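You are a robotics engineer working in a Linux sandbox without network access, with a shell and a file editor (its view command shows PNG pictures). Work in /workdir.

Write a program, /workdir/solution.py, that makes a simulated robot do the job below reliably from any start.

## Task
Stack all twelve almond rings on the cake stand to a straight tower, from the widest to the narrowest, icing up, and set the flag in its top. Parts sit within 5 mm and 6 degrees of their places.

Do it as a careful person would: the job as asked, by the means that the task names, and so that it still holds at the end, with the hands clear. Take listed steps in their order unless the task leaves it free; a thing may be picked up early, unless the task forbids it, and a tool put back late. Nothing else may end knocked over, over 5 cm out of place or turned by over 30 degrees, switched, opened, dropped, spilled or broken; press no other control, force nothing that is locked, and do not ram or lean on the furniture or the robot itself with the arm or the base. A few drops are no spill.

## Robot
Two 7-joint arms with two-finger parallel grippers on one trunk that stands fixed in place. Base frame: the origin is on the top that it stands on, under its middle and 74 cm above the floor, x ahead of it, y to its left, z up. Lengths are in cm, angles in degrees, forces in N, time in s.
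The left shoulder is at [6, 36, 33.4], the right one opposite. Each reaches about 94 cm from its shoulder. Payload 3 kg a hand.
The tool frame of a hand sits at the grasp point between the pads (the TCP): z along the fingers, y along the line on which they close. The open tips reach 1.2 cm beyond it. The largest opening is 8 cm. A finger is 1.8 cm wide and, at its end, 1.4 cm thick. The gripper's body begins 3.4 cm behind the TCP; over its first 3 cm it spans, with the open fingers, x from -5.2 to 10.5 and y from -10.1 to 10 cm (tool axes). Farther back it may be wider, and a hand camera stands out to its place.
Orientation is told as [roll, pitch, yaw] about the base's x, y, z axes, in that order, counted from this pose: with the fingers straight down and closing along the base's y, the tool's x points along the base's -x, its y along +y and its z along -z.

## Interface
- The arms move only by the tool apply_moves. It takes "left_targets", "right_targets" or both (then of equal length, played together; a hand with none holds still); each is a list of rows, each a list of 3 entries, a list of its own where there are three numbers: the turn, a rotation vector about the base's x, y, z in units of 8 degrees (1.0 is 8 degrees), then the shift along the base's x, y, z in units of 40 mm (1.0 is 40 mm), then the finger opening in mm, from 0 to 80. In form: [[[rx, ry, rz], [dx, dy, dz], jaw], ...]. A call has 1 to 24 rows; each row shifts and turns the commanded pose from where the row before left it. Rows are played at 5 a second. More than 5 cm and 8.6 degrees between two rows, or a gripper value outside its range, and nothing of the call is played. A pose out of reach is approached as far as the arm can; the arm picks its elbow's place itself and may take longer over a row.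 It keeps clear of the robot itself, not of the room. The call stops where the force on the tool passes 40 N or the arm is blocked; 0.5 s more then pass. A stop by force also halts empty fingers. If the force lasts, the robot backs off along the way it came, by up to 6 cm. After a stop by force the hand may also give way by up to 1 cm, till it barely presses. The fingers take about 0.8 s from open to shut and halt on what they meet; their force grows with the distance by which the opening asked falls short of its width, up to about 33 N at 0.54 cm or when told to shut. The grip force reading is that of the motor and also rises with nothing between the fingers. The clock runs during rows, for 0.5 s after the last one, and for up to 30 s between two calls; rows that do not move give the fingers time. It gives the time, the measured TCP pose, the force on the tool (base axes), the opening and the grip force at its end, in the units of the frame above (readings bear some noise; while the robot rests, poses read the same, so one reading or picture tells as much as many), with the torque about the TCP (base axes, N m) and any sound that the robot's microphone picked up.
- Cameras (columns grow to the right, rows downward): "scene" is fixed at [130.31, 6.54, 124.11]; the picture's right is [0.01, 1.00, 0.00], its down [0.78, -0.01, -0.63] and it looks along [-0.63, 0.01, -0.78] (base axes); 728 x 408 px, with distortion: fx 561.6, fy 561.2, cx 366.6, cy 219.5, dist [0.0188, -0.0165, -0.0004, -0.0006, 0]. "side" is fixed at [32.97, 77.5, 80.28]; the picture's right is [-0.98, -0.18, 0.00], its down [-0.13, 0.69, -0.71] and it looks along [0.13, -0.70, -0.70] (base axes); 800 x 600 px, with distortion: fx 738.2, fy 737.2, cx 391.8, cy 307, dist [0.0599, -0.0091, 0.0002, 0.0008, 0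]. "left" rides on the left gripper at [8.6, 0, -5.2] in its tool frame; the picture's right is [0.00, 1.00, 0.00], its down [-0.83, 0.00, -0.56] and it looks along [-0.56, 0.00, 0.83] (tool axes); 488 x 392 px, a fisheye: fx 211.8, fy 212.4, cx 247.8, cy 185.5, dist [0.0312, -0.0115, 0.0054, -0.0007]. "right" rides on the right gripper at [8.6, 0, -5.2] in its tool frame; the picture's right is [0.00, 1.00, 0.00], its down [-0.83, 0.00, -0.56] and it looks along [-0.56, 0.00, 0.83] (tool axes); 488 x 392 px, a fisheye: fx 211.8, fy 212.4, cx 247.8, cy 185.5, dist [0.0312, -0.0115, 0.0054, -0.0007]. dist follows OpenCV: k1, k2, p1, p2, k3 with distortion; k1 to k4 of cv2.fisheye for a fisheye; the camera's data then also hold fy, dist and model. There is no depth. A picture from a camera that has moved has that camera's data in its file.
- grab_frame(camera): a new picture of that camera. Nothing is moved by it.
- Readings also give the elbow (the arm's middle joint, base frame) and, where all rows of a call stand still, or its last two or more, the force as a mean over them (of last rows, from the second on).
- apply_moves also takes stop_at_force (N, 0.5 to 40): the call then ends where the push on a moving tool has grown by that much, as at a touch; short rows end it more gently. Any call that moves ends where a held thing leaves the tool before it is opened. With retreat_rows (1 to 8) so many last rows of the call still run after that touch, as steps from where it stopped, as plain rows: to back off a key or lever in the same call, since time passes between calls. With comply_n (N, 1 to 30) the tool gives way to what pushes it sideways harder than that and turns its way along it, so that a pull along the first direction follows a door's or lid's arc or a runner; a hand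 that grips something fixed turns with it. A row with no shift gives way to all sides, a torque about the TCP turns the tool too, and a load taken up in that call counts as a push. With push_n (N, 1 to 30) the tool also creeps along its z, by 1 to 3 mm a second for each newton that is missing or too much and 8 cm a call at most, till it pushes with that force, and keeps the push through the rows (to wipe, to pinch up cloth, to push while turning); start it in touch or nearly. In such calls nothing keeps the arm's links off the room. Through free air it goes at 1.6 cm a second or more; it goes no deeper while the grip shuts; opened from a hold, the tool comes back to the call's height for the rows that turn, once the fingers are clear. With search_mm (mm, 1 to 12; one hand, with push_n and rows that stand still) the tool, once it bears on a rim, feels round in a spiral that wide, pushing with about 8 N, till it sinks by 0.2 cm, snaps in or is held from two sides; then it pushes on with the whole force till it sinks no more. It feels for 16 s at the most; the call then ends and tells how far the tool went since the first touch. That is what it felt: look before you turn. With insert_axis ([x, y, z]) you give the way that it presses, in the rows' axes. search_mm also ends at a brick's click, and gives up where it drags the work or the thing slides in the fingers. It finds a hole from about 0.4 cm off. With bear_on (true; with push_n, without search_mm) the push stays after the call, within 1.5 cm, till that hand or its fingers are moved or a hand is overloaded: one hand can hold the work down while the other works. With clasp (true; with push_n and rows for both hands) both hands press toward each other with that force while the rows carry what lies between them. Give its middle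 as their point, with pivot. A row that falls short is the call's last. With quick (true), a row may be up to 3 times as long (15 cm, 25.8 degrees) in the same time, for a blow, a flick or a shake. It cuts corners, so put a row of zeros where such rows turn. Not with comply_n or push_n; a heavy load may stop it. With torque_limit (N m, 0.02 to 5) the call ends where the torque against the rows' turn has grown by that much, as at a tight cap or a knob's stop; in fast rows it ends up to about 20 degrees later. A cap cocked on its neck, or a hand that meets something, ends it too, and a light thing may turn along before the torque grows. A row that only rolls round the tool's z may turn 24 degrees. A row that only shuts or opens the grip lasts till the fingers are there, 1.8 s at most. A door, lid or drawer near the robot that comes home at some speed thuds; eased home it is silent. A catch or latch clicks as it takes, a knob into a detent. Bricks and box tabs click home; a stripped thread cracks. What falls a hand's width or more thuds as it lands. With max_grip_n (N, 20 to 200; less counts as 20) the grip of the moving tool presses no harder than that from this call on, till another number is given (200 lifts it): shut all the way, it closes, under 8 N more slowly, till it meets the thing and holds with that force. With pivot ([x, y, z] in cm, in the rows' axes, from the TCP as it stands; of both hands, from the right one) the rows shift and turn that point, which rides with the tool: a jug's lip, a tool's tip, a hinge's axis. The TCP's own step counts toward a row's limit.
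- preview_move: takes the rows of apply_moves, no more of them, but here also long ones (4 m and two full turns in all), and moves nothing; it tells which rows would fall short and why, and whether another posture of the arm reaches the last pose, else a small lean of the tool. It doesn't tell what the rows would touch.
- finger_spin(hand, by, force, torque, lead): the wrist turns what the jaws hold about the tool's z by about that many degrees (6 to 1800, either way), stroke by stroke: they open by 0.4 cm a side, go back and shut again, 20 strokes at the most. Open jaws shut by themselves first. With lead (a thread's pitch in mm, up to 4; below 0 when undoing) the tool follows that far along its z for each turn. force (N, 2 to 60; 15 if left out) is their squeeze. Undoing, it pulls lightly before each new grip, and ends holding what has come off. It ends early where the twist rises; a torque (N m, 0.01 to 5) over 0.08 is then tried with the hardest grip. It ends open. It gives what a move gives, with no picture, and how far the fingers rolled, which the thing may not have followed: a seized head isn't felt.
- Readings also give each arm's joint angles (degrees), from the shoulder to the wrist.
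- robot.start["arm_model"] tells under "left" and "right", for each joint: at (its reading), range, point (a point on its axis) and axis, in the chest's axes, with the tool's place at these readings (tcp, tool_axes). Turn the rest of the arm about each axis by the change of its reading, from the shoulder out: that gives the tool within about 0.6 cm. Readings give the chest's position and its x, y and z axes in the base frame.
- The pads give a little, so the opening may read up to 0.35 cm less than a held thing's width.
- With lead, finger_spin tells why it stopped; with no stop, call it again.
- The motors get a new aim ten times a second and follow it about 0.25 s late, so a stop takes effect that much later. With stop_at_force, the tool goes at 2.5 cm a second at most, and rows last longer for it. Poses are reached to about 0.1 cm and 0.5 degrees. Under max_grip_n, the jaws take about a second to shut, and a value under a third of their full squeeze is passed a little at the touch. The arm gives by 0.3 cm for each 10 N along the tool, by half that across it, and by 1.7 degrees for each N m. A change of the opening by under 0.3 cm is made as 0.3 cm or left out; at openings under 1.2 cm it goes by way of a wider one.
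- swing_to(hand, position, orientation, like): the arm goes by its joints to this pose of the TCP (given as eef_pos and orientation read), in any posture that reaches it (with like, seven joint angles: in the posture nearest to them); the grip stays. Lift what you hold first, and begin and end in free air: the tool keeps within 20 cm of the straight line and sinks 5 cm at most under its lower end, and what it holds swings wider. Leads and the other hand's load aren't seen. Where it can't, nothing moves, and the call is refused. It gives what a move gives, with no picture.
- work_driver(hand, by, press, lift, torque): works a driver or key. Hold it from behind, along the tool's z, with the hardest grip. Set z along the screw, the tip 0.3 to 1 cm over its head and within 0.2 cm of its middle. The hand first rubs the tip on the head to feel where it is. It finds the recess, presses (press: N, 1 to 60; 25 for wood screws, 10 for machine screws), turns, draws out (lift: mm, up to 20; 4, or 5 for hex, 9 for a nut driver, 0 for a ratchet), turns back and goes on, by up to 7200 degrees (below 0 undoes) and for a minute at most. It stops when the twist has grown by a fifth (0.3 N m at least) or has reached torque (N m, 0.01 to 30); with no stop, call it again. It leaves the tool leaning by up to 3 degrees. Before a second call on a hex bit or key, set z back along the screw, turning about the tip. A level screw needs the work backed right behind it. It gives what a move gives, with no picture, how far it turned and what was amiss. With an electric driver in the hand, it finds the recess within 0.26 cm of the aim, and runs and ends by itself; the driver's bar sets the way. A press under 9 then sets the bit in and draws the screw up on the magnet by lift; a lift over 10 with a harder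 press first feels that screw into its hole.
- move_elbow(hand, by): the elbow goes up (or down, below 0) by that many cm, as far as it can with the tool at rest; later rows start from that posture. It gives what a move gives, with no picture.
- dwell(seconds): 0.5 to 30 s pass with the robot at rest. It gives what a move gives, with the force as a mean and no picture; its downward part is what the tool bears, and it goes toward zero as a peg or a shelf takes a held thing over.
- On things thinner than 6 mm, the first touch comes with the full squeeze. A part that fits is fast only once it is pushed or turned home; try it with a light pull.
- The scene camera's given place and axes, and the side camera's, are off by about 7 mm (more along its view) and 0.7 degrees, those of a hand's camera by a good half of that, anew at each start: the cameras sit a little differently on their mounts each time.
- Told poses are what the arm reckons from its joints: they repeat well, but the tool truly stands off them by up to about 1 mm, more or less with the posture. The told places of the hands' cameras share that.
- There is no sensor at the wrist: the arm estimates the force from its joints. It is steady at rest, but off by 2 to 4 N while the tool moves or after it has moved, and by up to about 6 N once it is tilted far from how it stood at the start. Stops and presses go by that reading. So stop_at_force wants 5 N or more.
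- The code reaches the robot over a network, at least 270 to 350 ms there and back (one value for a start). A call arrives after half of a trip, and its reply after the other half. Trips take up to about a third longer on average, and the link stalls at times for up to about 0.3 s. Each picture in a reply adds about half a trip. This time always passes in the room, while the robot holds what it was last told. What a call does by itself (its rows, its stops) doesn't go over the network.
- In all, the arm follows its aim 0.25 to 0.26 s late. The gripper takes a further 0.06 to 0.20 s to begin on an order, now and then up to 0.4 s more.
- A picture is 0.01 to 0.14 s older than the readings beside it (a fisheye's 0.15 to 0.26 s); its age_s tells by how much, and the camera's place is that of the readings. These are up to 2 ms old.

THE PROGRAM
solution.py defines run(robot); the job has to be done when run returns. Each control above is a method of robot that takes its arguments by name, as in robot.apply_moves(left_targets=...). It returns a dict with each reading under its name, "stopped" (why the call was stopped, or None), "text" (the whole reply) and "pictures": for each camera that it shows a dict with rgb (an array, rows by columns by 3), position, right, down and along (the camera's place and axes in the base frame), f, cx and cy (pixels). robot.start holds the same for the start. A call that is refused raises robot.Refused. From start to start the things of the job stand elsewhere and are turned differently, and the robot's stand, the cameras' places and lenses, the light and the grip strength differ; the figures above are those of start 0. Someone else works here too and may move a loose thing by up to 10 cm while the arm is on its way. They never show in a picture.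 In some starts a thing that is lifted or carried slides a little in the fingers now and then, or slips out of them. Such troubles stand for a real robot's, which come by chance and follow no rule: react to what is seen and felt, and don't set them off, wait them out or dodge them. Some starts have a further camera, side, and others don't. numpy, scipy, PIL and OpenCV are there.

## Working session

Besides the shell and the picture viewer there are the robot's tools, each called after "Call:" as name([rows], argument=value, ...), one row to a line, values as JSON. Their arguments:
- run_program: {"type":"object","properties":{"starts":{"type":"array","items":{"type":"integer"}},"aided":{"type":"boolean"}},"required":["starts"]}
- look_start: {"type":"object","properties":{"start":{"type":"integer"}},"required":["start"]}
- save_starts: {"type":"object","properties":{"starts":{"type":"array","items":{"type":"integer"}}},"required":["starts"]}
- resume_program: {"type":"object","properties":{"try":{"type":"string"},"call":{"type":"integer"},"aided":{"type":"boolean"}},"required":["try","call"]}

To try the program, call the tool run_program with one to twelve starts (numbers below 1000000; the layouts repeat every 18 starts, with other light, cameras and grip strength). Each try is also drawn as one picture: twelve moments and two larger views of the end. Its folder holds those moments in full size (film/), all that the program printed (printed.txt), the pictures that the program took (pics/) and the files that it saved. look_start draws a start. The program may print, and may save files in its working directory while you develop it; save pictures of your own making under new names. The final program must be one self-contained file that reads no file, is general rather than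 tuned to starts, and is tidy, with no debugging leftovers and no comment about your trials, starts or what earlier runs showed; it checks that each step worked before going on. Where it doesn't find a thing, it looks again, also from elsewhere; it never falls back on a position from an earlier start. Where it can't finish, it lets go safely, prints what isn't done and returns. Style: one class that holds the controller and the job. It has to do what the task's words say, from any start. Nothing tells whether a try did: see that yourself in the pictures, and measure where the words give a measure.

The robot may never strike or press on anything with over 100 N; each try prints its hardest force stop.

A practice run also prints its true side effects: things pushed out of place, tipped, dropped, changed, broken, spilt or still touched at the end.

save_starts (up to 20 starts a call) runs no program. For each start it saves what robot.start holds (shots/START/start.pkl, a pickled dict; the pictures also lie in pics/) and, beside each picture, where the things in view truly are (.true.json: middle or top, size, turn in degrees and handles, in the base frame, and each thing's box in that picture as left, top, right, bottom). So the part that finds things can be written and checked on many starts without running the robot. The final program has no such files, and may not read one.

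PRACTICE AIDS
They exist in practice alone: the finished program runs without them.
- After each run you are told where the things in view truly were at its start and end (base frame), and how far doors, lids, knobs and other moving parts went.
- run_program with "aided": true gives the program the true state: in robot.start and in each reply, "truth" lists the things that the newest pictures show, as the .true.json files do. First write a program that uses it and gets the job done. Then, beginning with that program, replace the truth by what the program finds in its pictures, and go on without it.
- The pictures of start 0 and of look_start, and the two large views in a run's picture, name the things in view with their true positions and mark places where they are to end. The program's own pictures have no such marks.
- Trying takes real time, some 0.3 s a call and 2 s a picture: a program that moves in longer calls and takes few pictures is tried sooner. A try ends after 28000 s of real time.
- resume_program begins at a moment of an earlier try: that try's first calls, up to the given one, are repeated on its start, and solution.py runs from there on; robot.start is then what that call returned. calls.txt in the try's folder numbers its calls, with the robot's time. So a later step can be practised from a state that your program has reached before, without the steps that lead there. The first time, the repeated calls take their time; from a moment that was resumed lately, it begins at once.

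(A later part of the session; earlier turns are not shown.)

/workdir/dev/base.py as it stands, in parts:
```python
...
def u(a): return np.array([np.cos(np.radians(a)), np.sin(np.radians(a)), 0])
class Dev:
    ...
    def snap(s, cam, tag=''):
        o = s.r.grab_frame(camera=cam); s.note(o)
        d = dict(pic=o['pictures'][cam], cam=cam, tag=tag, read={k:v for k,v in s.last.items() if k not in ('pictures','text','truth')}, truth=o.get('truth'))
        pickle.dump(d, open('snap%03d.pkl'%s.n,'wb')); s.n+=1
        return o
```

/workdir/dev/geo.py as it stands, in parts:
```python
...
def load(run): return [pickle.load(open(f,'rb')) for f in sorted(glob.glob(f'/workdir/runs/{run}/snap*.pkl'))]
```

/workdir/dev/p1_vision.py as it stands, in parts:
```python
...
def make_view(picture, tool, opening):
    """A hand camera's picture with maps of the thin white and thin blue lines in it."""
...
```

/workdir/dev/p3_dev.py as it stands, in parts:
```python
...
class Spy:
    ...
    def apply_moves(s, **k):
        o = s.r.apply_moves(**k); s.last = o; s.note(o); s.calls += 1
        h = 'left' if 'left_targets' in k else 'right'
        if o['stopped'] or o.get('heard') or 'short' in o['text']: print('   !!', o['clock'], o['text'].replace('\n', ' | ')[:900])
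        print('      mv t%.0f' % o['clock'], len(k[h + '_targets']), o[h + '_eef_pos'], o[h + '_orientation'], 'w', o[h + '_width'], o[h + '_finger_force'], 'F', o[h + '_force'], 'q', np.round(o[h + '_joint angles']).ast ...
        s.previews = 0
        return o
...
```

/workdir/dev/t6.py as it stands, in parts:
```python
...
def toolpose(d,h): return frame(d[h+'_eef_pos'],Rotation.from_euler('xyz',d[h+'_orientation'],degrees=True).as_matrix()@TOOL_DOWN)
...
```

View /workdir/runs/006_start0/film.png

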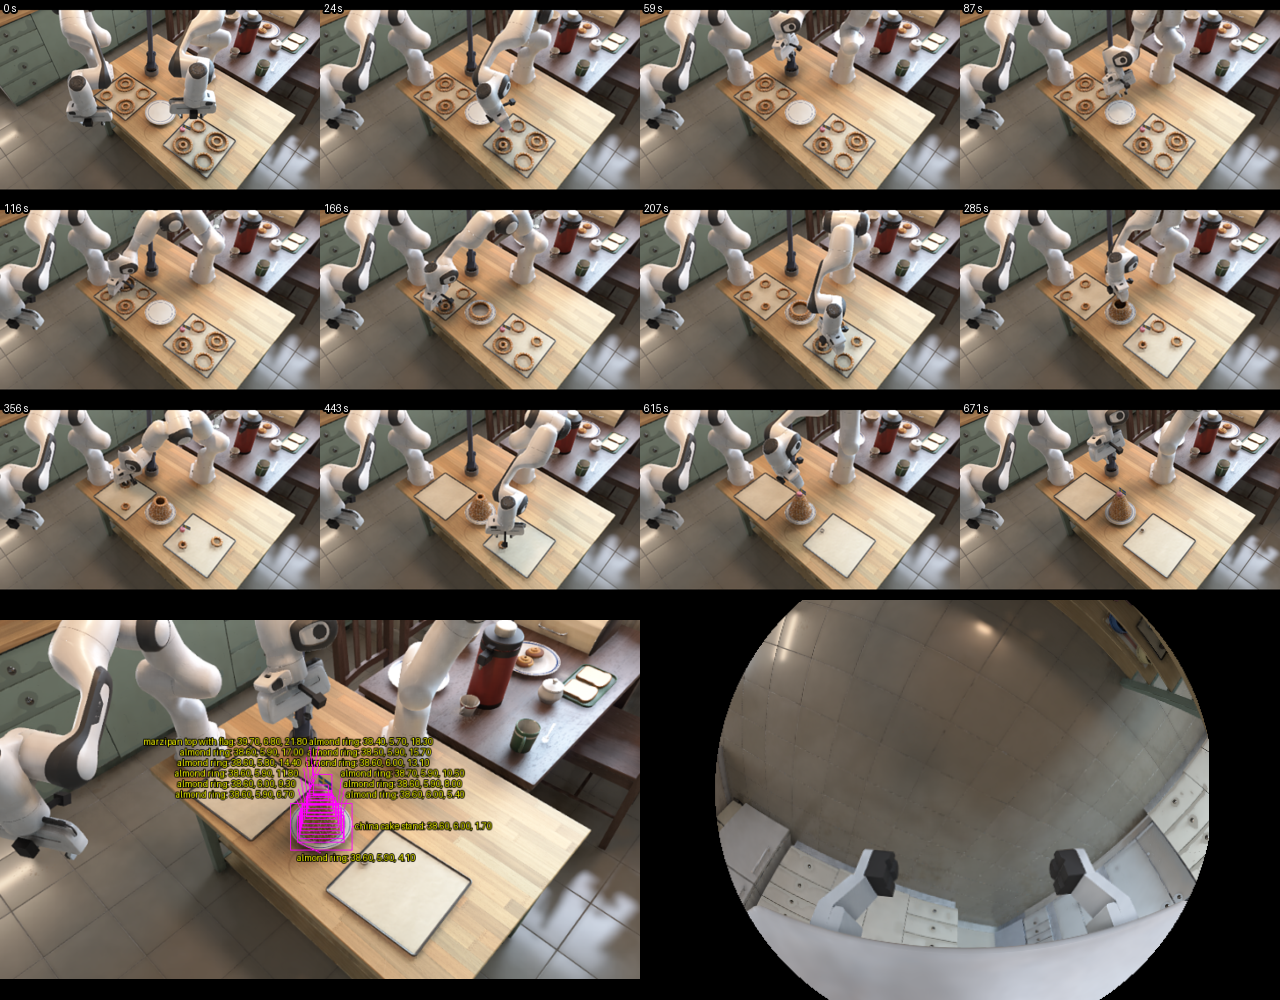

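```bash
cd /workdir; grep -v "^      " runs/006_start0/printed.txt | cut -c1-200 | sed -n 28,130p; cat > solution.py <<'E'
import numpy as np
def run(robot):
    cmd=np.zeros(6)
    def go(w,d,n=1,hold=1,**k):
        w=np.array(w,float); d=np.array(d,float); cmd[:3]+=w; cmd[3:]+=d
        o=robot.apply_moves(left_targets=[[list(w/n/8),list(d/n/4),40]]*n+[[[0,0,0],[0,0,0],40]]*hold,**k)
        m=np.r_[o['left_orientation'],np.array(o['left_eef_pos'])-robot.start['left_eef_pos']]
        print('step',w,d,n,hold,k,'err',np.round(m-cmd,2),o['left_joint angles'])
    go([0,0,0],[-25,-10,-24],10)
    go([0,0,0],[0,0,0],0+1,3)
    for a in (0.3,-0.3,0.3,-0.3,0.1,0.1,0.1,0.1,1,-1): go([a,0,0],[0,0,0])
    for a in (0.3,-0.3,0.3,-0.3,0.1,0.1,0.1,0.1,1,-1): go([0,0,a],[0,0,0])
    for a in (0.05,0.05,0.05,-0.1,0.1,-0.2,0.2): go([0,0,0],[a,0,0])
    for a in (0.05,0.05,0.05,-0.1,0.1,-0.2,0.2): go([0,0,0],[0,a,0])
    for a in (0.3,-0.3,0.3,-0.3): go([a,a,a],[0,0,-1],3,stop_at_force=8)
    for a in (0.3,-0.3,0.3,-0.3): go([a,a,a],[0,0,1],3)
    for a in (10,-10,15,-15):
        go([0,0,0],[a,a,0],5); go([0,0,0],[0,0,0],1,0); go([0,0,0],[0,0,0],1,3)
E
```

```text
   grip 1.49 1.66 9.9
   held 0.95 [-0.06 -0.04  0.05] 0.4
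   held 0.93 [ 0.01 -0.03 -0.03] 0.4
   stand 0.98 [ 0.03  0.   -0.  ]
   stand 0.97 [ 0.01  0.01 -0.  ]
ring 11.6: 0.03 cm and 0.3 degrees off 0.97 [ 0.02  0.02 -0.01]
== ring 10.8
   grip 1.5 1.68 9.4
   held 0.97 [-0.12 -0.02 -0.03] 0.4
   held 0.96 [-0.05 -0.01  0.07] 0.2
   stand 0.98 [-0.  0.  0.]
   stand 0.99 [ 0.01 -0.01 -0.  ]
ring 10.8: 0.01 cm and 0.3 degrees off 0.98 [-0.   -0.   -0.01]
== ring 10.0
   grip 1.51 1.67 9.4
   held 0.97 [-0.1  -0.08  0.01] 0.5
   held 0.96 [-0.01  0.    0.02] 0.2
   stand 0.98 [ 0.02 -0.02 -0.  ]
   stand 0.99 [ 0.   -0.01 -0.  ]
ring 10.0: 0.07 cm and 0.5 degrees off 0.99 [ 0.04 -0.05  0.  ]
== ring 9.2
   grip 1.53 1.66 8.6
   held 0.98 [-0.2   0.15  0.01] 0.5
   held 0.97 [-0.03 -0.02  0.04] 0.2
   stand 0.98 [ 0.01  0.   -0.  ]
   stand 0.97 [ 0.02 -0.02 -0.  ]
ring 9.2: 0.07 cm and 0.2 degrees off 0.97 [ 0.01 -0.07 -0.01]
== ring 8.4
   grip 1.55 1.68 9.7
   held 0.93 [-0.14  0.14 -0.  ] 0.5
   held 0.96 [-0.05 -0.03 -0.04] 0.4
   stand 0.98 [-0.03 -0.01 -0.  ]
   stand 0.98 [ 0.01 -0.01 -0.  ]
ring 8.4: 0.09 cm and 0.4 degrees off 0.99 [ 0.04  0.08 -0.02]
== ring 7.6
   grip 1.58 1.66 3.7
   grip 1.53 1.66 9.1
   held 0.95 [0.04 0.18 0.02] 0.3
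   held 0.94 [-0.03  0.09 -0.01] 0.8
   stand 0.98 [ 0.01 -0.01 -0.  ]
   stand 0.99 [-0.  0. -0.]
ring 7.6: 0.07 cm and 0.6 degrees off 0.98 [ 0.04 -0.06  0.  ]
== ring 6.8
   grip 6.57 6.7 7.9
   held 0.97 [-0.1   0.02  0.02] 0.8
   held 0.94 [-0.05 -0.09  0.01] 0.6
   stand 0.98 [-0.   -0.01 -0.  ]
   stand 0.97 [-0.   -0.01 -0.  ]
ring 6.8: 0.06 cm and 0.7 degrees off 0.98 [-0.06 -0.   -0.01]
== ring 6.0
   grip 5.77 5.95 12.2
   held 0.98 [-0.13 -0.04  0.01] 0.7
   held 0.99 [-0.    0.05 -0.01] 0.4
   stand 0.97 [ 0.02 -0.02 -0.  ]
   stand 0.98 [ 0.03  0.01 -0.  ]
ring 6.0: 0.08 cm and 0.7 degrees off 0.99 [0.03 0.07 0.03]
== ring 5.2
   grip 4.97 5.12 5.8
   held 0.93 [-0.06 -0.03 -0.08] 0.6
   held 0.97 [0.01 0.06 0.  ] 1.0
   stand 0.98 [-0.   -0.01 -0.  ]
   stand 0.98 [-0.02  0.   -0.  ]
ring 5.2: 0.06 cm and 0.5 degrees off 0.98 [ 0.06 -0.02  0.02]
   flag [50.74 18.79  1.89] 0.18 58 0.17
   marzipan [-0.05 -0.06  0.  ] 0.43
   grip 0.22 19.9
   marzipan [-0.16  0.04 -0.03] 0.98
   marzipan [0.21 0.07 0.  ] 2.01
   stand 0.97 [ 0.    0.01 -0.  ]
   flag [38.38  5.97 20.11] 0.28 45 0.14
flag: 0.55 cm off [-0.09  0.01  0.54]
Setback: the flag doesn't sit right.
   flag [38.4   5.96 20.19] 0.23 45 0.12
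Setback: the flag couldn't be made out.
   flag [38.36  5.98 20.11] 0.23 45 0.12
Setback: the flag couldn't be made out.
   flag [38.38  5.98 20.12] 0.24 45 0.14
   marzipan [ 0.31  0.27 -0.  ] 0.69
   grip 0.22 20.1
   marzipan [ 0.11  0.37 -0.01] 2.36
   marzipan [-0.23  0.05 -0.01] 1.02
   stand 0.97 [-0.01 -0.01 -0.  ]
   !! 569.3 clock: 569.3 | left_eef_pos: [38.55, 5.58, 25.1] | left_orientation: [-0.2, -0.2, -135.0] | left_force: [0.3, 0.1, -0.5] | left_ft_torque: [-0.04, -0.06, -0.23] | left_width: 0.22 | left_f
   flag [38.35  5.66 20.1 ] 0.27 44 0.11
Setback: the flag couldn't be made out.
   flag [38.36  5.66 20.06] 0.29 45 0.1
Setback: the flag couldn't be made out.
   flag [38.38  5.67 20.07] 0.23 45 0.1
Setback: the flag couldn't be made out.
   flag [38.34  5.66 20.24] 0.24 44 0.06
Setback: the flag couldn't be made out.
   flag [38.35  5.66 20.11] 0.18 44 0.08
Setback: the flag couldn't be made out.
   flag [38.36  5.66 20.21] 0.2 44 0.07
Setback: the flag couldn't be made out.
   flag [38.35  5.65 20.11] 0.15 45 0.09
Setback: the flag couldn't be made out.
   flag [38.35  5.64 20.09] 0.24 44 0.05
Setback: the flag couldn't be made out.
Not done: 0 rings aren't stacked and the flag isn't set.
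cpu 28.647414633
```

Call:
run_program(starts=[0], aided=true)

```text
start 0: the program ran to its end; ended at 82 s after 56 calls; force stops 0; side effects: none; picture: runs/007_start0/film.png
truly, at the start (base frame, cm): china cake stand middle [38.6, 6.0, 1.7], turned 133.0 degrees; almond ring middle [12.3, -18.0, 1.1], turned 49.0 degrees; almond ring middle [58.7, 38.1, 1.1], turned 86.0 degrees; almond ring middle [32.2, -16.2, 1.1], turned 123.0 degrees; almond ring middle [60.7, 18.5, 1.1], turned 160.0 degrees; almond ring middle [70.9, 29.3, 1.1], turned -163.0 degrees; almond ring middle [21.4, -5.2, 1.1], turned -126.0 degrees; almond ring middle [47.8, 28.7, 1.1], turned -89.0 degrees; almond ring middle [22.6, -29.6, 1.1], turned -52.0 degrees; almond ring middle [12.3, -18.0, 1.1], turned -15.0 degrees; almond ring middle [58.7, 38.1, 1.1], turned 22.0 degrees; almond ring middle [32.2, -16.2, 1.1], turned 59.0 degrees; almond ring middle [60.7, 18.5, 1.1], turned 96.0 degrees; marzipan top with flag middle [51.7, 20.2, 4.2], turned 59.0 degrees; almond ring tray middle [59.1, 28.2, 0.7], turned 49.0 degrees
truly, at the end (base frame, cm): china cake stand middle [38.6, 6.0, 1.7], turned 133.0 degrees; almond ring middle [12.3, -18.0, 1.1], turned 49.0 degrees; almond ring middle [58.7, 38.1, 1.1], turned 86.0 degrees; almond ring middle [32.2, -16.2, 1.1], turned 123.0 degrees; almond ring middle [60.7, 18.5, 1.1], turned 160.0 degrees; almond ring middle [70.9, 29.3, 1.1], turned -163.0 degrees; almond ring middle [21.4, -5.2, 1.1], turned -126.0 degrees; almond ring middle [47.8, 28.7, 1.1], turned -89.0 degrees; almond ring middle [22.6, -29.6, 1.1], turned -52.0 degrees; almond ring middle [12.3, -18.0, 1.1], turned -15.0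 degrees; almond ring middle [58.7, 38.1, 1.1], turned 22.0 degrees; almond ring middle [32.2, -16.2, 1.1], turned 59.0 degrees; almond ring middle [60.7, 18.5, 1.1], turned 96.0 degrees; marzipan top with flag middle [51.7, 20.2, 4.2], turned 59.0 degrees; almond ring tray middle [59.1, 28.2, 0.7], turned 49.0 degrees; almond ring sheet middle [21.8, -17.2, 0.4], turned 49.0 degrees
[0.3 0.3 0.3] [ 0.  0. -1.] 3 1 {'stop_at_force': 8} err [-0.2  -0.3  -0.2   0.06 -0.02  0.05] [23.0, 9.6, 13.3, 151.8, -7.9, 19.3, 44.0]
step [-0.3 -0.3 -0.3] [ 0.  0. -1.] 3 1 {'stop_at_force': 8} err [ 0.1   0.    0.1   0.02 -0.06  0.03] [23.5, 11.5, 12.4, 151.6, -9.4, 17.8, 45.2]
step [0.3 0.3 0.3] [ 0.  0. -1.] 3 1 {'stop_at_force': 8} err [-0.2  -0.3  -0.2   0.01 -0.02  0.05] [24.1, 13.3, 11.4, 151.3, -10.9, 16.2, 46.3]
step [-0.3 -0.3 -0.3] [ 0.  0. -1.] 3 1 {'stop_at_force': 8} err [ 0.1   0.    0.1  -0.04  0.04  0.1 ] [24.9, 15.1, 10.4, 151.0, -12.2, 14.8, 47.3]
step [0.3 0.3 0.3] [0. 0. 1.] 3 1 {} err [-0.2  -0.3  -0.2   0.02 -0.02  0.01] [24.2, 13.4, 11.4, 151.3, -10.9, 16.1, 46.3]
step [-0.3 -0.3 -0.3] [0. 0. 1.] 3 1 {} err [ 0.1   0.    0.1  -0.   -0.03  0.04] [23.5, 11.4, 12.4, 151.7, -9.4, 17.7, 45.2]
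step [0.3 0.3 0.3] [0. 0. 1.] 3 1 {} err [-0.2  -0.3  -0.2  -0.02  0.01  0.01] [23.0, 9.6, 13.2, 151.9, -7.9, 19.2, 44.1]
step [-0.3 -0.3 -0.3] [0. 0. 1.] 3 1 {} err [ 0.1   0.    0.1  -0.01 -0.01  0.02] [22.6, 7.7, 14.0, 152.2, -6.4, 20.8, 42.9]
step [0. 0. 0.] [10. 10.  0.] 5 1 {} err [ 0.1   0.    0.1   0.03  0.02 -0.03] [11.4, 12.3, 7.8, 144.8, -5.3, 23.4, 24.4]
step [0. 0. 0.] [0. 0. 0.] 1 0 {} err [ 0.1   0.    0.1   0.01 -0.   -0.03] [11.4, 12.2, 7.8, 144.8, -5.4, 23.4, 24.5]
step [0. 0. 0.] [0. 0. 0.] 1 3 {} err [ 0.1   0.    0.1  -0.   -0.   -0.03] [11.4, 12.2, 7.8, 144.8, -5.4, 23.4, 24.5]
step [0. 0. 0.] [-10. -10.   0.] 5 1 {} err [ 0.1   0.    0.1   0.01 -0.01  0.02] [22.9, 7.7, 13.7, 152.1, -6.4, 20.8, 42.9]
step [0. 0. 0.] [0. 0. 0.] 1 0 {} err [0.1  0.   0.1  0.03 0.01 0.01] [22.8, 7.7, 13.7, 152.1, -6.3, 20.8, 42.8]
step [0. 0. 0.] [0. 0. 0.] 1 3 {} err [0.1  0.   0.1  0.03 0.01 0.01] [22.8, 7.7, 13.7, 152.1, -6.3, 20.8, 42.8]
step [0. 0. 0.] [15. 15.  0.] 5 1 {} err [0.1  0.1  0.1  0.01 0.02 0.02] [6.5, 16.1, 5.5, 138.2, -4.5, 26.0, 16.4]
step [0. 0. 0.] [0. 0. 0.] 1 0 {} err [ 0.1   0.    0.1  -0.01 -0.02  0.03] [6.6, 16.0, 5.5, 138.3, -4.6, 25.9, 16.5]
step [0. 0. 0.] [0. 0. 0.] 1 3 {} err [ 0.1   0.    0.1  -0.01 -0.02  0.03] [6.6, 16.0, 5.5, 138.3, -4.6, 25.9, 16.5]
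step [0. 0. 0.] [-15. -15.   0.] 5 1 {} err [ 0.1   0.    0.1   0.02 -0.04  0.02] [23.3, 7.7, 13.3, 152.1, -6.3, 20.8, 42.9]
step [0. 0. 0.] [0. 0. 0.] 1 0 {} err [ 0.1   0.    0.1   0.01 -0.02  0.02] [23.2, 7.7, 13.4, 152.1, -6.2, 20.8, 42.8]
step [0. 0. 0.] [0. 0. 0.] 1 3 {} err [ 0.1   0.    0.1  -0.   -0.01  0.02] [23.2, 7.7, 13.4, 152.1, -6.2, 20.8, 42.8]
```

```bash
cd /workdir; cat runs/007_start0/printed.txt
```

```text
step [0. 0. 0.] [-25. -10. -24.] 10 1 {} err [ 0.    0.    0.   -0.01 -0.01  0.01] [22.4, 7.7, 14.4, 152.4, -5.6, 20.3, 41.9]
step [0. 0. 0.] [0. 0. 0.] 1 3 {} err [ 0.    0.    0.   -0.02 -0.01  0.  ] [22.4, 7.7, 14.5, 152.4, -5.5, 20.3, 41.9]
step [0.3 0.  0. ] [0. 0. 0.] 1 1 {} err [-0.3   0.    0.   -0.02 -0.01  0.01] [22.4, 7.7, 14.5, 152.4, -5.5, 20.3, 41.9]
step [-0.3  0.   0. ] [0. 0. 0.] 1 1 {} err [ 0.    0.    0.   -0.02 -0.01  0.  ] [22.4, 7.7, 14.5, 152.4, -5.5, 20.3, 41.9]
step [0.3 0.  0. ] [0. 0. 0.] 1 1 {} err [-0.3   0.    0.   -0.02 -0.01  0.  ] [22.4, 7.7, 14.5, 152.4, -5.5, 20.3, 41.9]
step [-0.3  0.   0. ] [0. 0. 0.] 1 1 {} err [ 0.    0.    0.   -0.02 -0.01  0.  ] [22.4, 7.7, 14.5, 152.4, -5.5, 20.3, 41.9]
step [0.1 0.  0. ] [0. 0. 0.] 1 1 {} err [-0.1   0.    0.   -0.02 -0.01  0.01] [22.4, 7.7, 14.5, 152.4, -5.5, 20.3, 41.9]
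step [0.1 0.  0. ] [0. 0. 0.] 1 1 {} err [-0.2   0.    0.   -0.02 -0.01  0.01] [22.4, 7.7, 14.5, 152.4, -5.5, 20.3, 41.9]
step [0.1 0.  0. ] [0. 0. 0.] 1 1 {} err [-0.3   0.    0.   -0.02 -0.01  0.  ] [22.4, 7.7, 14.5, 152.4, -5.5, 20.3, 41.9]
step [0.1 0.  0. ] [0. 0. 0.] 1 1 {} err [ 0.1   0.    0.   -0.01 -0.02  0.  ] [22.7, 7.8, 14.2, 152.1, -6.5, 20.8, 42.8]
step [1. 0. 0.] [0. 0. 0.] 1 1 {} err [0.1  0.   0.   0.03 0.02 0.02] [23.3, 7.8, 13.6, 151.7, -8.2, 21.8, 44.4]
step [-1.  0.  0.] [0. 0. 0.] 1 1 {} err [0.1  0.   0.   0.02 0.06 0.01] [22.7, 7.7, 14.1, 152.2, -6.4, 20.7, 42.7]
step [0.  0.  0.3] [0. 0. 0.] 1 1 {} err [ 0.1   0.   -0.3   0.02  0.05  0.01] [22.7, 7.7, 14.1, 152.2, -6.5, 20.7, 42.7]
step [ 0.   0.  -0.3] [0. 0. 0.] 1 1 {} err [0.1  0.   0.   0.02 0.05 0.01] [22.7, 7.7, 14.1, 152.2, -6.5, 20.7, 42.7]
step [0.  0.  0.3] [0. 0. 0.] 1 1 {} err [ 0.1   0.   -0.3   0.02  0.05  0.01] [22.7, 7.7, 14.1, 152.2, -6.5, 20.7, 42.7]
step [ 0.   0.  -0.3] [0. 0. 0.] 1 1 {} err [0.1  0.   0.   0.02 0.05 0.01] [22.7, 7.7, 14.1, 152.2, -6.5, 20.7, 42.7]
step [0.  0.  0.1] [0. 0. 0.] 1 1 {} err [ 0.1   0.   -0.1   0.02  0.05  0.01] [22.7, 7.7, 14.1, 152.2, -6.5, 20.7, 42.7]
step [0.  0.  0.1] [0. 0. 0.] 1 1 {} err [ 0.1   0.   -0.2   0.02  0.05  0.01] [22.7, 7.7, 14.1, 152.2, -6.5, 20.7, 42.7]
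step [0.  0.  0.1] [0. 0. 0.] 1 1 {} err [ 0.1   0.   -0.3   0.02  0.05  0.01] [22.7, 7.7, 14.1, 152.2, -6.5, 20.7, 42.7]
step [0.  0.  0.1] [0. 0. 0.] 1 1 {} err [0.1  0.   0.1  0.02 0.05 0.01] [22.7, 7.7, 14.0, 152.2, -6.4, 20.7, 43.2]
step [0. 0. 1.] [0. 0. 0.] 1 1 {} err [ 0.1   0.    0.1   0.03 -0.06 -0.03] [22.9, 7.8, 13.9, 152.1, -6.4, 20.8, 44.2]
step [ 0.  0. -1.] [0. 0. 0.] 1 1 {} err [ 0.1   0.    0.1   0.02 -0.06 -0.03] [22.8, 7.8, 14.1, 152.1, -6.5, 20.8, 43.3]
step [0. 0. 0.] [0.05 0.   0.  ] 1 1 {} err [ 0.1   0.    0.1  -0.02 -0.06 -0.03] [22.8, 7.8, 14.1, 152.1, -6.5, 20.8, 43.3]
step [0. 0. 0.] [0.05 0.   0.  ] 1 1 {} err [ 0.1   0.    0.1   0.03 -0.04 -0.03] [22.7, 7.9, 14.0, 151.9, -6.5, 20.8, 43.2]
step [0. 0. 0.] [0.05 0.   0.  ] 1 1 {} err [ 0.1   0.    0.1  -0.02 -0.04 -0.03] [22.7, 7.9, 14.0, 152.0, -6.5, 20.8, 43.2]
step [0. 0. 0.] [-0.1  0.   0. ] 1 1 {} err [ 0.1   0.    0.1  -0.04 -0.05 -0.05] [22.8, 7.8, 14.1, 152.1, -6.5, 20.8, 43.3]
step [0. 0. 0.] [0.1 0.  0. ] 1 1 {} err [ 0.1   0.    0.1  -0.02 -0.04 -0.04] [22.7, 7.9, 14.0, 151.9, -6.5, 20.8, 43.2]
step [0. 0. 0.] [-0.2  0.   0. ] 1 1 {} err [ 0.1   0.    0.1  -0.02 -0.02 -0.02] [22.8, 7.7, 14.1, 152.3, -6.5, 20.7, 43.4]
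step [0. 0. 0.] [0.2 0.  0. ] 1 1 {} err [ 0.1   0.    0.1   0.01 -0.03 -0.03] [22.7, 7.9, 14.0, 151.9, -6.5, 20.8, 43.2]
step [0. 0. 0.] [0.   0.05 0.  ] 1 1 {} err [ 0.1   0.    0.1  -0.   -0.08 -0.03] [22.8, 7.9, 14.0, 151.9, -6.5, 20.8, 43.2]
step [0. 0. 0.] [0.   0.05 0.  ] 1 1 {} err [ 0.1   0.    0.1  -0.   -0.04 -0.04] [22.7, 7.8, 14.0, 152.1, -6.5, 20.8, 43.1]
step [0. 0. 0.] [0.   0.05 0.  ] 1 1 {} err [ 0.1   0.    0.1  -0.   -0.09 -0.04] [22.7, 7.9, 14.0, 152.1, -6.5, 20.8, 43.1]
step [0. 0. 0.] [ 0.  -0.1  0. ] 1 1 {} err [ 0.1   0.    0.1  -0.    0.01 -0.04] [22.7, 7.9, 14.0, 152.1, -6.5, 20.8, 43.1]
step [0. 0. 0.] [0.  0.1 0. ] 1 1 {} err [ 0.1   0.    0.1  -0.   -0.09 -0.04] [22.7, 7.9, 14.0, 152.1, -6.5, 20.8, 43.1]
step [0. 0. 0.] [ 0.  -0.2  0. ] 1 1 {} err [ 0.1   0.    0.1   0.02 -0.04 -0.01] [22.8, 8.0, 14.0, 151.8, -6.6, 20.9, 43.3]
step [0. 0. 0.] [0.  0.2 0. ] 1 1 {} err [ 0.1   0.    0.1   0.02 -0.04 -0.03] [22.6, 7.8, 14.0, 152.1, -6.4, 20.7, 43.0]
step [0.3 0.3 0.3] [ 0.  0. -1.] 3 1 {'stop_at_force': 8} err [-0.2  -0.3  -0.2   0.06 -0.02  0.05] [23.0, 9.6, 13.3, 151.8, -7.9, 19.3, 44.0]
step [-0.3 -0.3 -0.3] [ 0.  0. -1.] 3 1 {'stop_at_force': 8} err [ 0.1   0.    0.1   0.02 -0.06  0.03] [23.5, 11.5, 12.4, 151.6, -9.4, 17.8, 45.2]
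step [0.3 0.3 0.3] [ 0.  0. -1.] 3 1 {'stop_at_force': 8} err [-0.2  -0.3  -0.2   0.01 -0.02  0.05] [24.1, 13.3, 11.4, 151.3, -10.9, 16.2, 46.3]
step [-0.3 -0.3 -0.3] [ 0.  0. -1.] 3 1 {'stop_at_force': 8} err [ 0.1   0.    0.1  -0.04  0.04  0.1 ] [24.9, 15.1, 10.4, 151.0, -12.2, 14.8, 47.3]
step [0.3 0.3 0.3] [0. 0. 1.] 3 1 {} err [-0.2  -0.3  -0.2   0.02 -0.02  0.01] [24.2, 13.4, 11.4, 151.3, -10.9, 16.1, 46.3]
step [-0.3 -0.3 -0.3] [0. 0. 1.] 3 1 {} err [ 0.1   0.    0.1  -0.   -0.03  0.04] [23.5, 11.4, 12.4, 151.7, -9.4, 17.7, 45.2]
step [0.3 0.3 0.3] [0. 0. 1.] 3 1 {} err [-0.2  -0.3  -0.2  -0.02  0.01  0.01] [23.0, 9.6, 13.2, 151.9, -7.9, 19.2, 44.1]
step [-0.3 -0.3 -0.3] [0. 0. 1.] 3 1 {} err [ 0.1   0.    0.1  -0.01 -0.01  0.02] [22.6, 7.7, 14.0, 152.2, -6.4, 20.8, 42.9]
step [0. 0. 0.] [10. 10.  0.] 5 1 {} err [ 0.1   0.    0.1   0.03  0.02 -0.03] [11.4, 12.3, 7.8, 144.8, -5.3, 23.4, 24.4]
step [0. 0. 0.] [0. 0. 0.] 1 0 {} err [ 0.1   0.    0.1   0.01 -0.   -0.03] [11.4, 12.2, 7.8, 144.8, -5.4, 23.4, 24.5]
step [0. 0. 0.] [0. 0. 0.] 1 3 {} err [ 0.1   0.    0.1  -0.   -0.   -0.03] [11.4, 12.2, 7.8, 144.8, -5.4, 23.4, 24.5]
step [0. 0. 0.] [-10. -10.   0.] 5 1 {} err [ 0.1   0.    0.1   0.01 -0.01  0.02] [22.9, 7.7, 13.7, 152.1, -6.4, 20.8, 42.9]
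step [0. 0. 0.] [0. 0. 0.] 1 0 {} err [0.1  0.   0.1  0.03 0.01 0.01] [22.8, 7.7, 13.7, 152.1, -6.3, 20.8, 42.8]
step [0. 0. 0.] [0. 0. 0.] 1 3 {} err [0.1  0.   0.1  0.03 0.01 0.01] [22.8, 7.7, 13.7, 152.1, -6.3, 20.8, 42.8]
step [0. 0. 0.] [15. 15.  0.] 5 1 {} err [0.1  0.1  0.1  0.01 0.02 0.02] [6.5, 16.1, 5.5, 138.2, -4.5, 26.0, 16.4]
step [0. 0. 0.] [0. 0. 0.] 1 0 {} err [ 0.1   0.    0.1  -0.01 -0.02  0.03] [6.6, 16.0, 5.5, 138.3, -4.6, 25.9, 16.5]
step [0. 0. 0.] [0. 0. 0.] 1 3 {} err [ 0.1   0.    0.1  -0.01 -0.02  0.03] [6.6, 16.0, 5.5, 138.3, -4.6, 25.9, 16.5]
step [0. 0. 0.] [-15. -15.   0.] 5 1 {} err [ 0.1   0.    0.1   0.02 -0.04  0.02] [23.3, 7.7, 13.3, 152.1, -6.3, 20.8, 42.9]
step [0. 0. 0.] [0. 0. 0.] 1 0 {} err [ 0.1   0.    0.1   0.01 -0.02  0.02] [23.2, 7.7, 13.4, 152.1, -6.2, 20.8, 42.8]
step [0. 0. 0.] [0. 0. 0.] 1 3 {} err [ 0.1   0.    0.1  -0.   -0.01  0.02] [23.2, 7.7, 13.4, 152.1, -6.2, 20.8, 42.8]
```

```bash
cd /workdir; grep -E "mv t|== ring|snap (8|9)" runs/006_start0/printed.txt | sed -E 's/w [0-9.]+ [0-9.]+ F \[[^]]*\]//' | awk 'NR>95' | awk '/==|snap/||NR%4==0' | cut -c1-130 | head -90; python3 - <<'E'
import pickle, numpy as np, cv2,sys
sys.path.insert(0,'dev')
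from p1_vision import *
from t6 import toolpose
ims=[]
for n in range(80,88):
    d=pickle.load(open(f'runs/006_start0/snap{n:03d}.pkl','rb')); im=d['pic']['rgb'].copy()
    v=make_view(d['pic'],toolpose(d['read'],'left'),2)
    e=v.pink^cv2.erode(v.pink.astype(np.uint8),np.ones((3,3))).astype(bool); im[e]=(0,255,0)
    cv2.putText(im,f"{n} {d['tag'][-2:]}",(5,15),0,.5,(255,255,0),1); ims.append(im)
M=np.vstack([np.hstack(ims[i:i+4]) for i in (0,4)])
cv2.imwrite('my/m2.png',M[...,::-1])
E
```

```text
      mv t285 4 [35.0, 3.94, 15.34] [0.3, -0.3, -60.4]  q [48, -1, 0, 150, 0, 30, -12] pv 0
== ring 9.2
      mv t295 2 [50.59, 31.21, 3.09] [-0.2, 0.1, -49.1]  q [24, 23, -14, 144, 23, 14, -60] pv 0
      mv t305 14 [42.18, 6.7, 14.02] [0.0, -0.7, -75.0]  q [46, 6, -7, 145, 2, 29, -38] pv 1
      mv t312 4 [42.22, 6.83, 16.55] [-0.1, -0.7, -75.0]  q [46, 2, -7, 144, 1, 33, -37] pv 0
== ring 8.4
      mv t326 2 [19.97, -27.43, 3.21] [-0.2, -0.3, -131.0]  q [43, 53, 38, 100, -44, 44, -28] pv 0
      mv t337 19 [35.35, 6.79, 15.4] [0.1, -0.2, -105.2]  q [-14, -6, 61, 154, 12, 30, -69] pv 1
      mv t344 3 [35.43, 6.9, 17.87] [0.5, -0.1, -104.7]  q [-12, -13, 59, 153, 20, 35, -74] pv 0
== ring 7.6
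      mv t354 2 [10.6, -15.48, 3.17] [-0.2, 0.0, -147.9]  q [40, 38, 40, 128, -51, 31, -28] pv 0
      mv t362 4 [10.63, -15.36, 1.8] [0.2, -0.3, -147.9]  q [41, 40, 38, 128, -53, 29, -26] pv 0
      mv t373 3 [35.79, 6.55, 15.2] [0.5, -1.0, -105.1]  q [-12, -4, 58, 153, 9, 28, -67] pv 0
== ring 6.8
      mv t382 17 [58.5, 38.03, 10.96] [0.0, 0.1, -57.9]  q [-34, 21, 30, 132, -20, 32, -46] pv 1
      mv t392 4 [58.58, 38.11, 1.81] [0.0, 0.1, -58.4]  q [-26, 34, 20, 128, -30, 22, -39] pv 0
      mv t403 3 [38.56, 6.0, 16.55] [0.1, -0.6, -105.0]  q [-21, -2, 64, 148, 4, 32, -66] pv 0
== ring 6.0
      mv t410 12 [31.87, -15.95, 10.96] [-0.3, -0.1, -123.3]  q [17, 36, 47, 118, -39, 43, -34] pv 1
      mv t420 4 [32.08, -16.17, 1.79] [0.2, -0.1, -83.2]  q [31, 43, 31, 115, -41, 32, 7] pv 0
      mv t431 3 [38.59, 6.08, 17.85] [0.1, -1.3, -59.8]  q [-4, -5, 47, 149, 6, 33, -22] pv 0
== ring 5.2
      mv t441 24 [58.79, 17.58, 12.14] [-0.1, -0.2, -173.4]  q [-18, 26, 36, 124, -25, 37, -137] pv 1
      mv t450 5 [60.52, 18.41, 1.84] [-0.1, 0.0, 176.3]  q [-12, 41, 28, 118, -37, 30, -141] pv 0
      mv t461 3 [38.49, 5.95, 19.71] [0.2, -0.1, -150.1]  q [-10, -9, 54, 147, 12, 38, -116] pv 0
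      mv t472 21 [56.4, 16.06, 16.15] [0.0, 19.9, -26.0]  q [-17, 29, 42, 111, -21, 69, 11] pv 1
      snap 80 ['measure_flag', 'look_down_at']
      snap 81 ['pick_flag', 'see_marzipan']
      snap 82 ['see_held_flag', 'see_marzipan']
      snap 83 ['see_held_flag', 'see_marzipan']
      mv t499 6 [38.43, 5.85, 23.94] [-0.3, -0.2, -135.2]  q [-75, 21, 118, 144, -24, 49, -74] pv 0
      snap 84 ['measure_flag', 'look_down_at']
      snap 85 ['measure_flag', 'look_down_at']
      mv t521 17 [42.74, 1.28, 34.23] [0.0, 20.4, -48.2]  q [-86, -8, 128, 108, 4, 87, -8] pv 1
      snap 86 ['measure_flag', 'look_down_at']
      snap 87 ['measure_flag', 'look_down_at']
      mv t528 3 [33.69, 1.81, 40.28] [0.3, 19.9, -137.7]  q [-77, 25, 142, 128, -34, 82, -61] pv 0
      snap 88 ['measure_flag', 'look_down_at']
      snap 89 ['measure_flag', 'look_down_at']
      snap 90 ['measure_flag', 'look_down_at']
      mv t550 17 [33.68, 1.76, 34.18] [0.0, 19.9, -137.7]  q [-78, 22, 141, 134, -34, 73, -59] pv 1
      snap 91 ['measure_flag', 'look_down_at']
      snap 92 ['pick_flag', 'see_marzipan']
      mv t558 13 [38.66, 6.23, 24.33] [-0.2, -0.1, -135.1]  q [-76, 22, 119, 144, -25, 50, -74] pv 0
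      snap 93 ['see_held_flag', 'see_marzipan']
      mv t566 4 [38.37, 5.52, 26.27] [0.2, 0.2, -134.5]  q [-78, 23, 122, 143, -25, 53, -72] pv 1
      snap 94 ['see_held_flag', 'see_marzipan']
      mv t571 5 [38.56, 5.58, 25.11] [-0.2, -0.2, -135.0]  q [-76, 22, 119, 143, -24, 51, -74] pv 0
      snap 95 ['measure_flag', 'look_down_at']
      mv t584 17 [33.82, 1.77, 33.78] [-0.2, 19.9, -137.5]  q [-75, 22, 137, 134, -36, 73, -58] pv 1
      snap 96 ['measure_flag', 'look_down_at']
      snap 97 ['measure_flag', 'look_down_at']
      snap 98 ['measure_flag', 'look_down_at']
      mv t603 17 [42.77, 1.34, 34.92] [-0.1, 19.9, -47.7]  q [-87, -7, 129, 108, 3, 88, -7] pv 1
      snap 99 ['measure_flag', 'look_down_at']
      mv t615 17 [42.76, 1.35, 35.09] [-0.2, 19.8, -47.9]  q [-88, -6, 130, 108, 3, 88, -7] pv 1
      mv t632 17 [33.75, 1.77, 35.06] [0.3, 20.1, -137.5]  q [-79, 22, 142, 134, -34, 74, -59] pv 1
      mv t646 3 [33.8, 1.79, 41.05] [0.0, 20.0, -138.0]  q [-76, 25, 142, 127, -34, 83, -61] pv 0
      mv t663 17 [42.78, 1.37, 34.94] [-0.1, 20.0, -47.8]  q [-88, -7, 130, 108, 3, 88, -7] pv 1
```

View /workdir/my/m2.png

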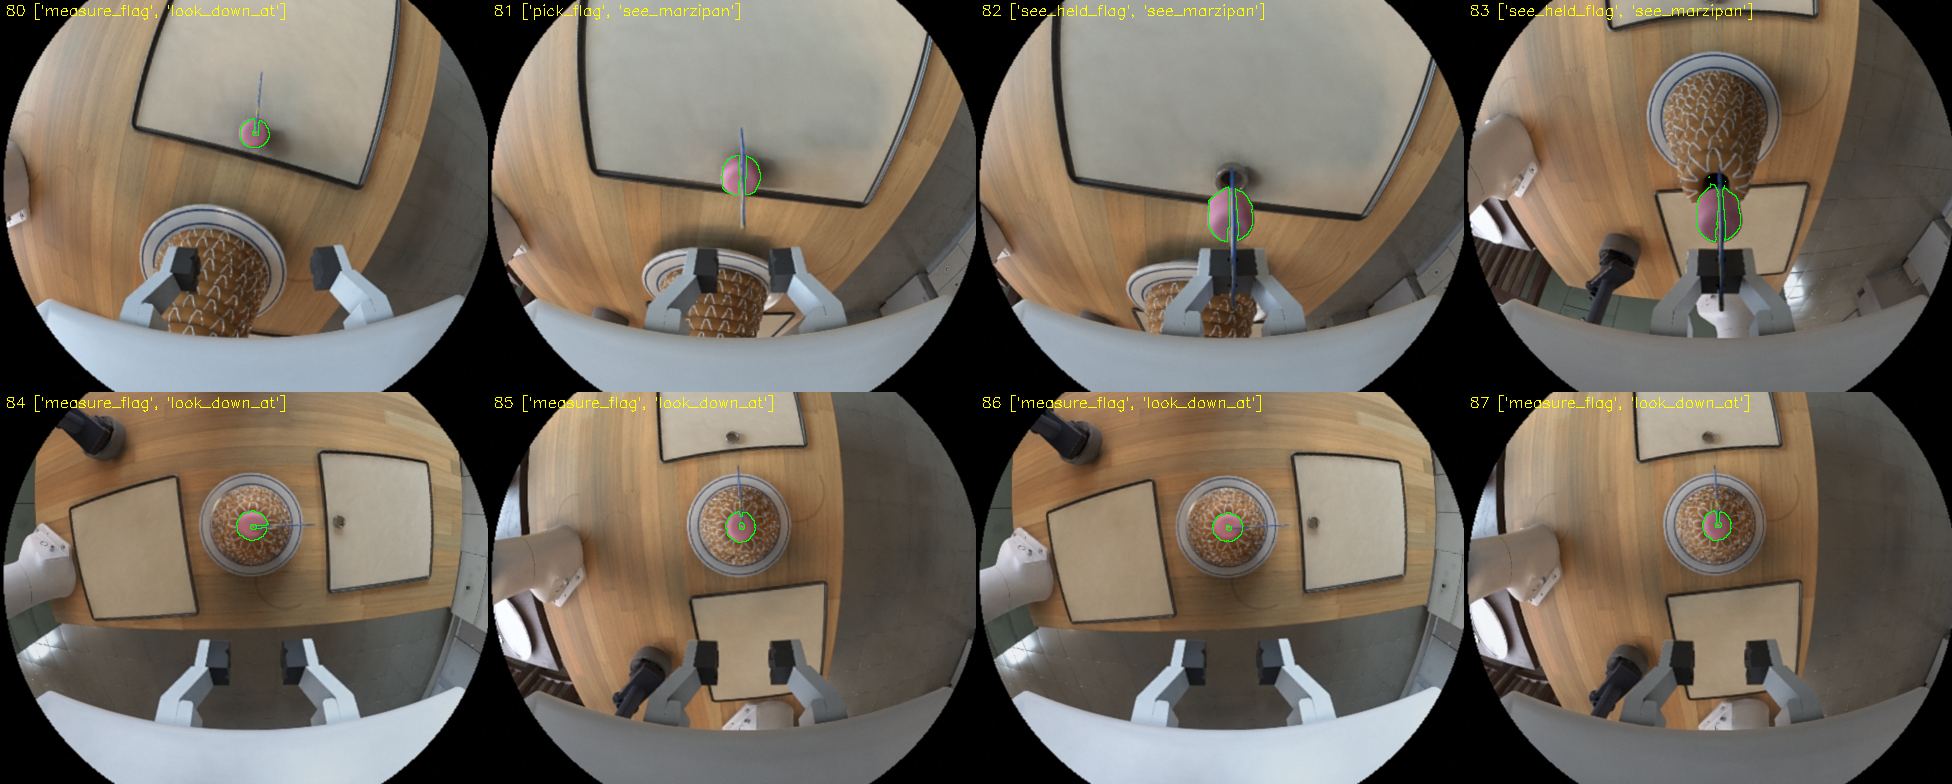

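```bash
cd /workdir; (cat dev/base.py; cat <<'E'
def run(robot):
    s = Dev(robot); L='left'
    s.go('right', np.array([6,-36,35])+u(-15)*65, -15, say=False)
    for c,D in (((70.8,29.3),10.8),):
        p=np.array([c[0]-(D/2-.8),c[1]])
        s.go(L,[*p,6],-90,jaw=24,say=False)
        for z in (1.8,2.2,2.4,2.5,2.6,2.7,2.8):
            s.go(L,[*p,z],-90,jaw=24,say=False)
            for ask in (14.5,) if z<2.3 else (14.5,11.5,8.5):
                o=s.go(L,[*p,z],-90,jaw=ask,hold=4,say=False,max_grip_n=20)
                print(z,o['left_eef_pos'],ask,o['left_width'],o['left_finger_force'],o['left_force'])
                if o['left_finger_force']>3: break
            s.go(L,[*p,z],-90,jaw=24,hold=3,say=False)
        s.go(L,[*p,6],-90,jaw=24,say=False)
    # nested pair: shallow entry with an error, spread, go down
    c=np.array([58.6,38.1]); D=13.2
    for az,err,zs in ((180,0.0,2.6),):
      for az,err in ((180,0.2),(0,-0.2)):
        s.snap(L); t=s.truth; print(t[13.2]['centre'],t[6.8]['centre'])
        c=np.array(t[13.2]['centre'][:2])-[0.1,0]
        p=c+u(az)[:2]*(D/2-.84+err)
        s.go(L,[*p,6],-90,jaw=18,say=False); s.go(L,[*p,3.3],-90,say=False)
        s.go(L,[*p,zs],-90,step=.3,stop_at_force=8)
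        s.go(L,[*p,zs],-90,jaw=31,hold=3); s.snap(L); print(t[13.2]['centre'],t[6.8]['centre'])
        s.go(L,[*p,zs],-90,jaw=23,hold=2)
        s.go(L,[*p,1.8],-90,step=.3,stop_at_force=8); s.snap(L); print(t[13.2]['centre'],t[6.8]['centre'])
        s.go(L,[*p,6],-90,say=False)
        if az==180: break
    c=np.array([60.6,18.5]); D=11.6
    p=c+u(20)[:2]*(D/2-.84-0.2); zs=2.6
    s.go(L,[*s.cmd[L][0][:2],12],-90,say=False); s.go(L,[*p,12],-70,jaw=18,say=False); s.go(L,[*p,3.3],-70,say=False)
    s.go(L,[*p,zs],-70,step=.3,stop_at_force=8)
    s.go(L,[*p,zs],-70,jaw=31,hold=3); s.snap(L); print(t[11.6]['centre'],t[5.2]['centre'])
    s.go(L,[*p,zs],-70,jaw=23,hold=2)
    s.go(L,[*p,1.8],-70,step=.3,stop_at_force=8); s.snap(L); print(t[11.6]['centre'],t[5.2]['centre'])
E
) > solution.py
```

```text
(no output)
```

Call:
run_program(starts=[0], aided=true)

```text
start 0: the program ran to its end; ended at 85 s after 48 calls; force stops 0; side effects: none; picture: runs/008_start0/film.png
truly, at the start (base frame, cm): china cake stand middle [38.6, 6.0, 1.7], turned 133.0 degrees; almond ring middle [12.3, -18.0, 1.1], turned 49.0 degrees; almond ring middle [58.7, 38.1, 1.1], turned 86.0 degrees; almond ring middle [32.2, -16.2, 1.1], turned 123.0 degrees; almond ring middle [60.7, 18.5, 1.1], turned 160.0 degrees; almond ring middle [70.9, 29.3, 1.1], turned -163.0 degrees; almond ring middle [21.4, -5.2, 1.1], turned -126.0 degrees; almond ring middle [47.8, 28.7, 1.1], turned -89.0 degrees; almond ring middle [22.6, -29.6, 1.1], turned -52.0 degrees; almond ring middle [12.3, -18.0, 1.1], turned -15.0 degrees; almond ring middle [58.7, 38.1, 1.1], turned 22.0 degrees; almond ring middle [32.2, -16.2, 1.1], turned 59.0 degrees; almond ring middle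 [60.7, 18.5, 1.1], turned 96.0 degrees; marzipan top with flag middle [51.7, 20.2, 4.2], turned 59.0 degrees; almond ring tray middle [59.1, 28.2, 0.7], turned 49.0 degrees
truly, at the end (base frame, cm): china cake stand middle [38.6, 6.0, 1.7], turned 133.0 degrees; almond ring middle [12.3, -18.0, 1.1], turned 49.0 degrees; almond ring middle [58.7, 38.1, 1.1], turned 86.0 degrees; almond ring middle [32.2, -16.2, 1.1], turned 123.0 degrees; almond ring middle [60.6, 18.5, 1.1], turned 160.0 degrees; almond ring middle [70.7, 29.3, 1.1], turned -162.0 degrees; almond ring middle [21.4, -5.2, 1.1], turned -126.0 degrees; almond ring middle [47.9, 28.7, 1.1], turned -89.0 degrees; almond ring middle [22.6, -29.6, 1.1], turned -52.0 degrees; almond ring middle [12.3, -18.0, 1.1], turned -15.0 degrees; almond ring middle [59.4, 38.1, 1.1], turned 22.0 degrees; almond ring middle [32.2, -16.2, 1.1], turned 59.0 degrees; almond ring middle [59.6, 18.1, 1.1], turned 97.0 degrees; marzipan top with flag middle [51.7, 20.2, 4.2], turned 59.0 degrees; almond ring tray middle [59.1, 28.2, 0.7], turned 49.0 degrees; chocolate ball middle [53.5, 26.0, -34.1], turned 45.0 degrees
1.8 [66.21, 29.31, 1.84] 14.5 1.66 12.2 [-0.2, 0.7, -0.3]
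2.2 [66.22, 29.31, 2.23] 14.5 1.62 9.2 [0.2, 0.3, -0.8]
2.4 [66.22, 29.3, 2.42] 14.5 1.62 9.6 [0.1, -0.5, -1.3]
2.5 [66.2, 29.27, 2.5] 14.5 1.62 9.7 [0.3, -0.3, -1.4]
2.6 [66.21, 29.31, 2.65] 14.5 1.44 0.3 [0.2, -0.2, 0.0]
2.6 [66.24, 29.26, 2.81] 11.5 1.18 3.8 [0.5, 0.9, 4.4]
2.7 [66.23, 29.25, 2.73] 14.5 1.4 0.1 [1.4, 1.2, -0.2]
2.7 [66.27, 29.29, 2.8] 11.5 1.14 0.6 [1.8, 1.1, 2.0]
2.7 [66.21, 29.27, 2.92] 8.5 0.72 0.0 [-0.6, 0.8, 4.7]
2.8 [66.14, 29.25, 2.81] 14.5 1.45 0.0 [-0.2, 1.0, -0.4]
2.8 [66.14, 29.26, 2.82] 11.5 1.15 0.2 [0.0, 1.1, -0.3]
2.8 [66.19, 29.24, 2.93] 8.5 0.92 0.1 [0.1, 1.1, 1.5]
[58.7, 38.1, 1.1] [58.7, 38.1, 1.1]
go l [52.64 38.1   2.6 ] -90 -> [52.7, 38.06, 2.7] [0.0, -0.1, -89.9] w 1.82 0.3 F [0.6, 0.5, 0.1] q [-14, 25, 9, 141, -15, 15, -82] None 
go l [52.64 38.1   2.6 ] -90 -> [52.68, 38.04, 2.58] [0.0, -0.1, -89.9] w 3.12 0.0 F [-0.5, 0.0, -0.1] q [-14, 25, 9, 141, -15, 14, -82] None 
[58.7, 38.1, 1.1] [59.4, 38.1, 1.1]
go l [52.64 38.1   2.6 ] -90 -> [52.68, 38.05, 2.7] [0.0, -0.1, -89.9] w 2.22 0.0 F [-0.8, -0.6, -1.0] q [-14, 25, 9, 141, -15, 14, -82] None 
go l [52.64 38.1   1.8 ] -90 -> [52.66, 38.09, 1.83] [0.0, -0.1, -89.9] w 2.22 0.1 F [0.6, -0.1, 0.8] q [-14, 27, 8, 141, -16, 14, -81] None 
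[58.7, 38.1, 1.1] [59.4, 38.1, 1.1]
go l [65.07 20.13  2.6 ] -70 -> [65.14, 20.09, 2.79] [0.0, 0.3, -70.0] w 1.81 0.1 F [1.7, 0.6, 2.6] q [3, 40, 12, 111, -15, 31, -45] None 
go l [65.07 20.13  2.6 ] -70 -> [65.08, 20.11, 2.67] [0.0, 0.3, -70.0] w 3.11 0.0 F [0.0, 0.9, 0.8] q [3, 40, 12, 111, -15, 31, -45] None 
[60.7, 18.5, 1.1] [59.6, 18.1, 1.1]
go l [65.07 20.13  2.6 ] -70 -> [65.08, 20.12, 2.65] [0.0, 0.3, -70.0] w 2.21 0.1 F [0.0, 1.0, 0.7] q [3, 40, 12, 111, -15, 31, -45] None 
go l [65.07 20.13  1.8 ] -70 -> [65.12, 20.08, 1.89] [0.0, 0.3, -70.0] w 2.21 0.1 F [0.8, 0.3, -0.3] q [3, 41, 11, 110, -15, 30, -45] None 
[60.6, 18.5, 1.1] [59.6, 18.1, 1.1]
```

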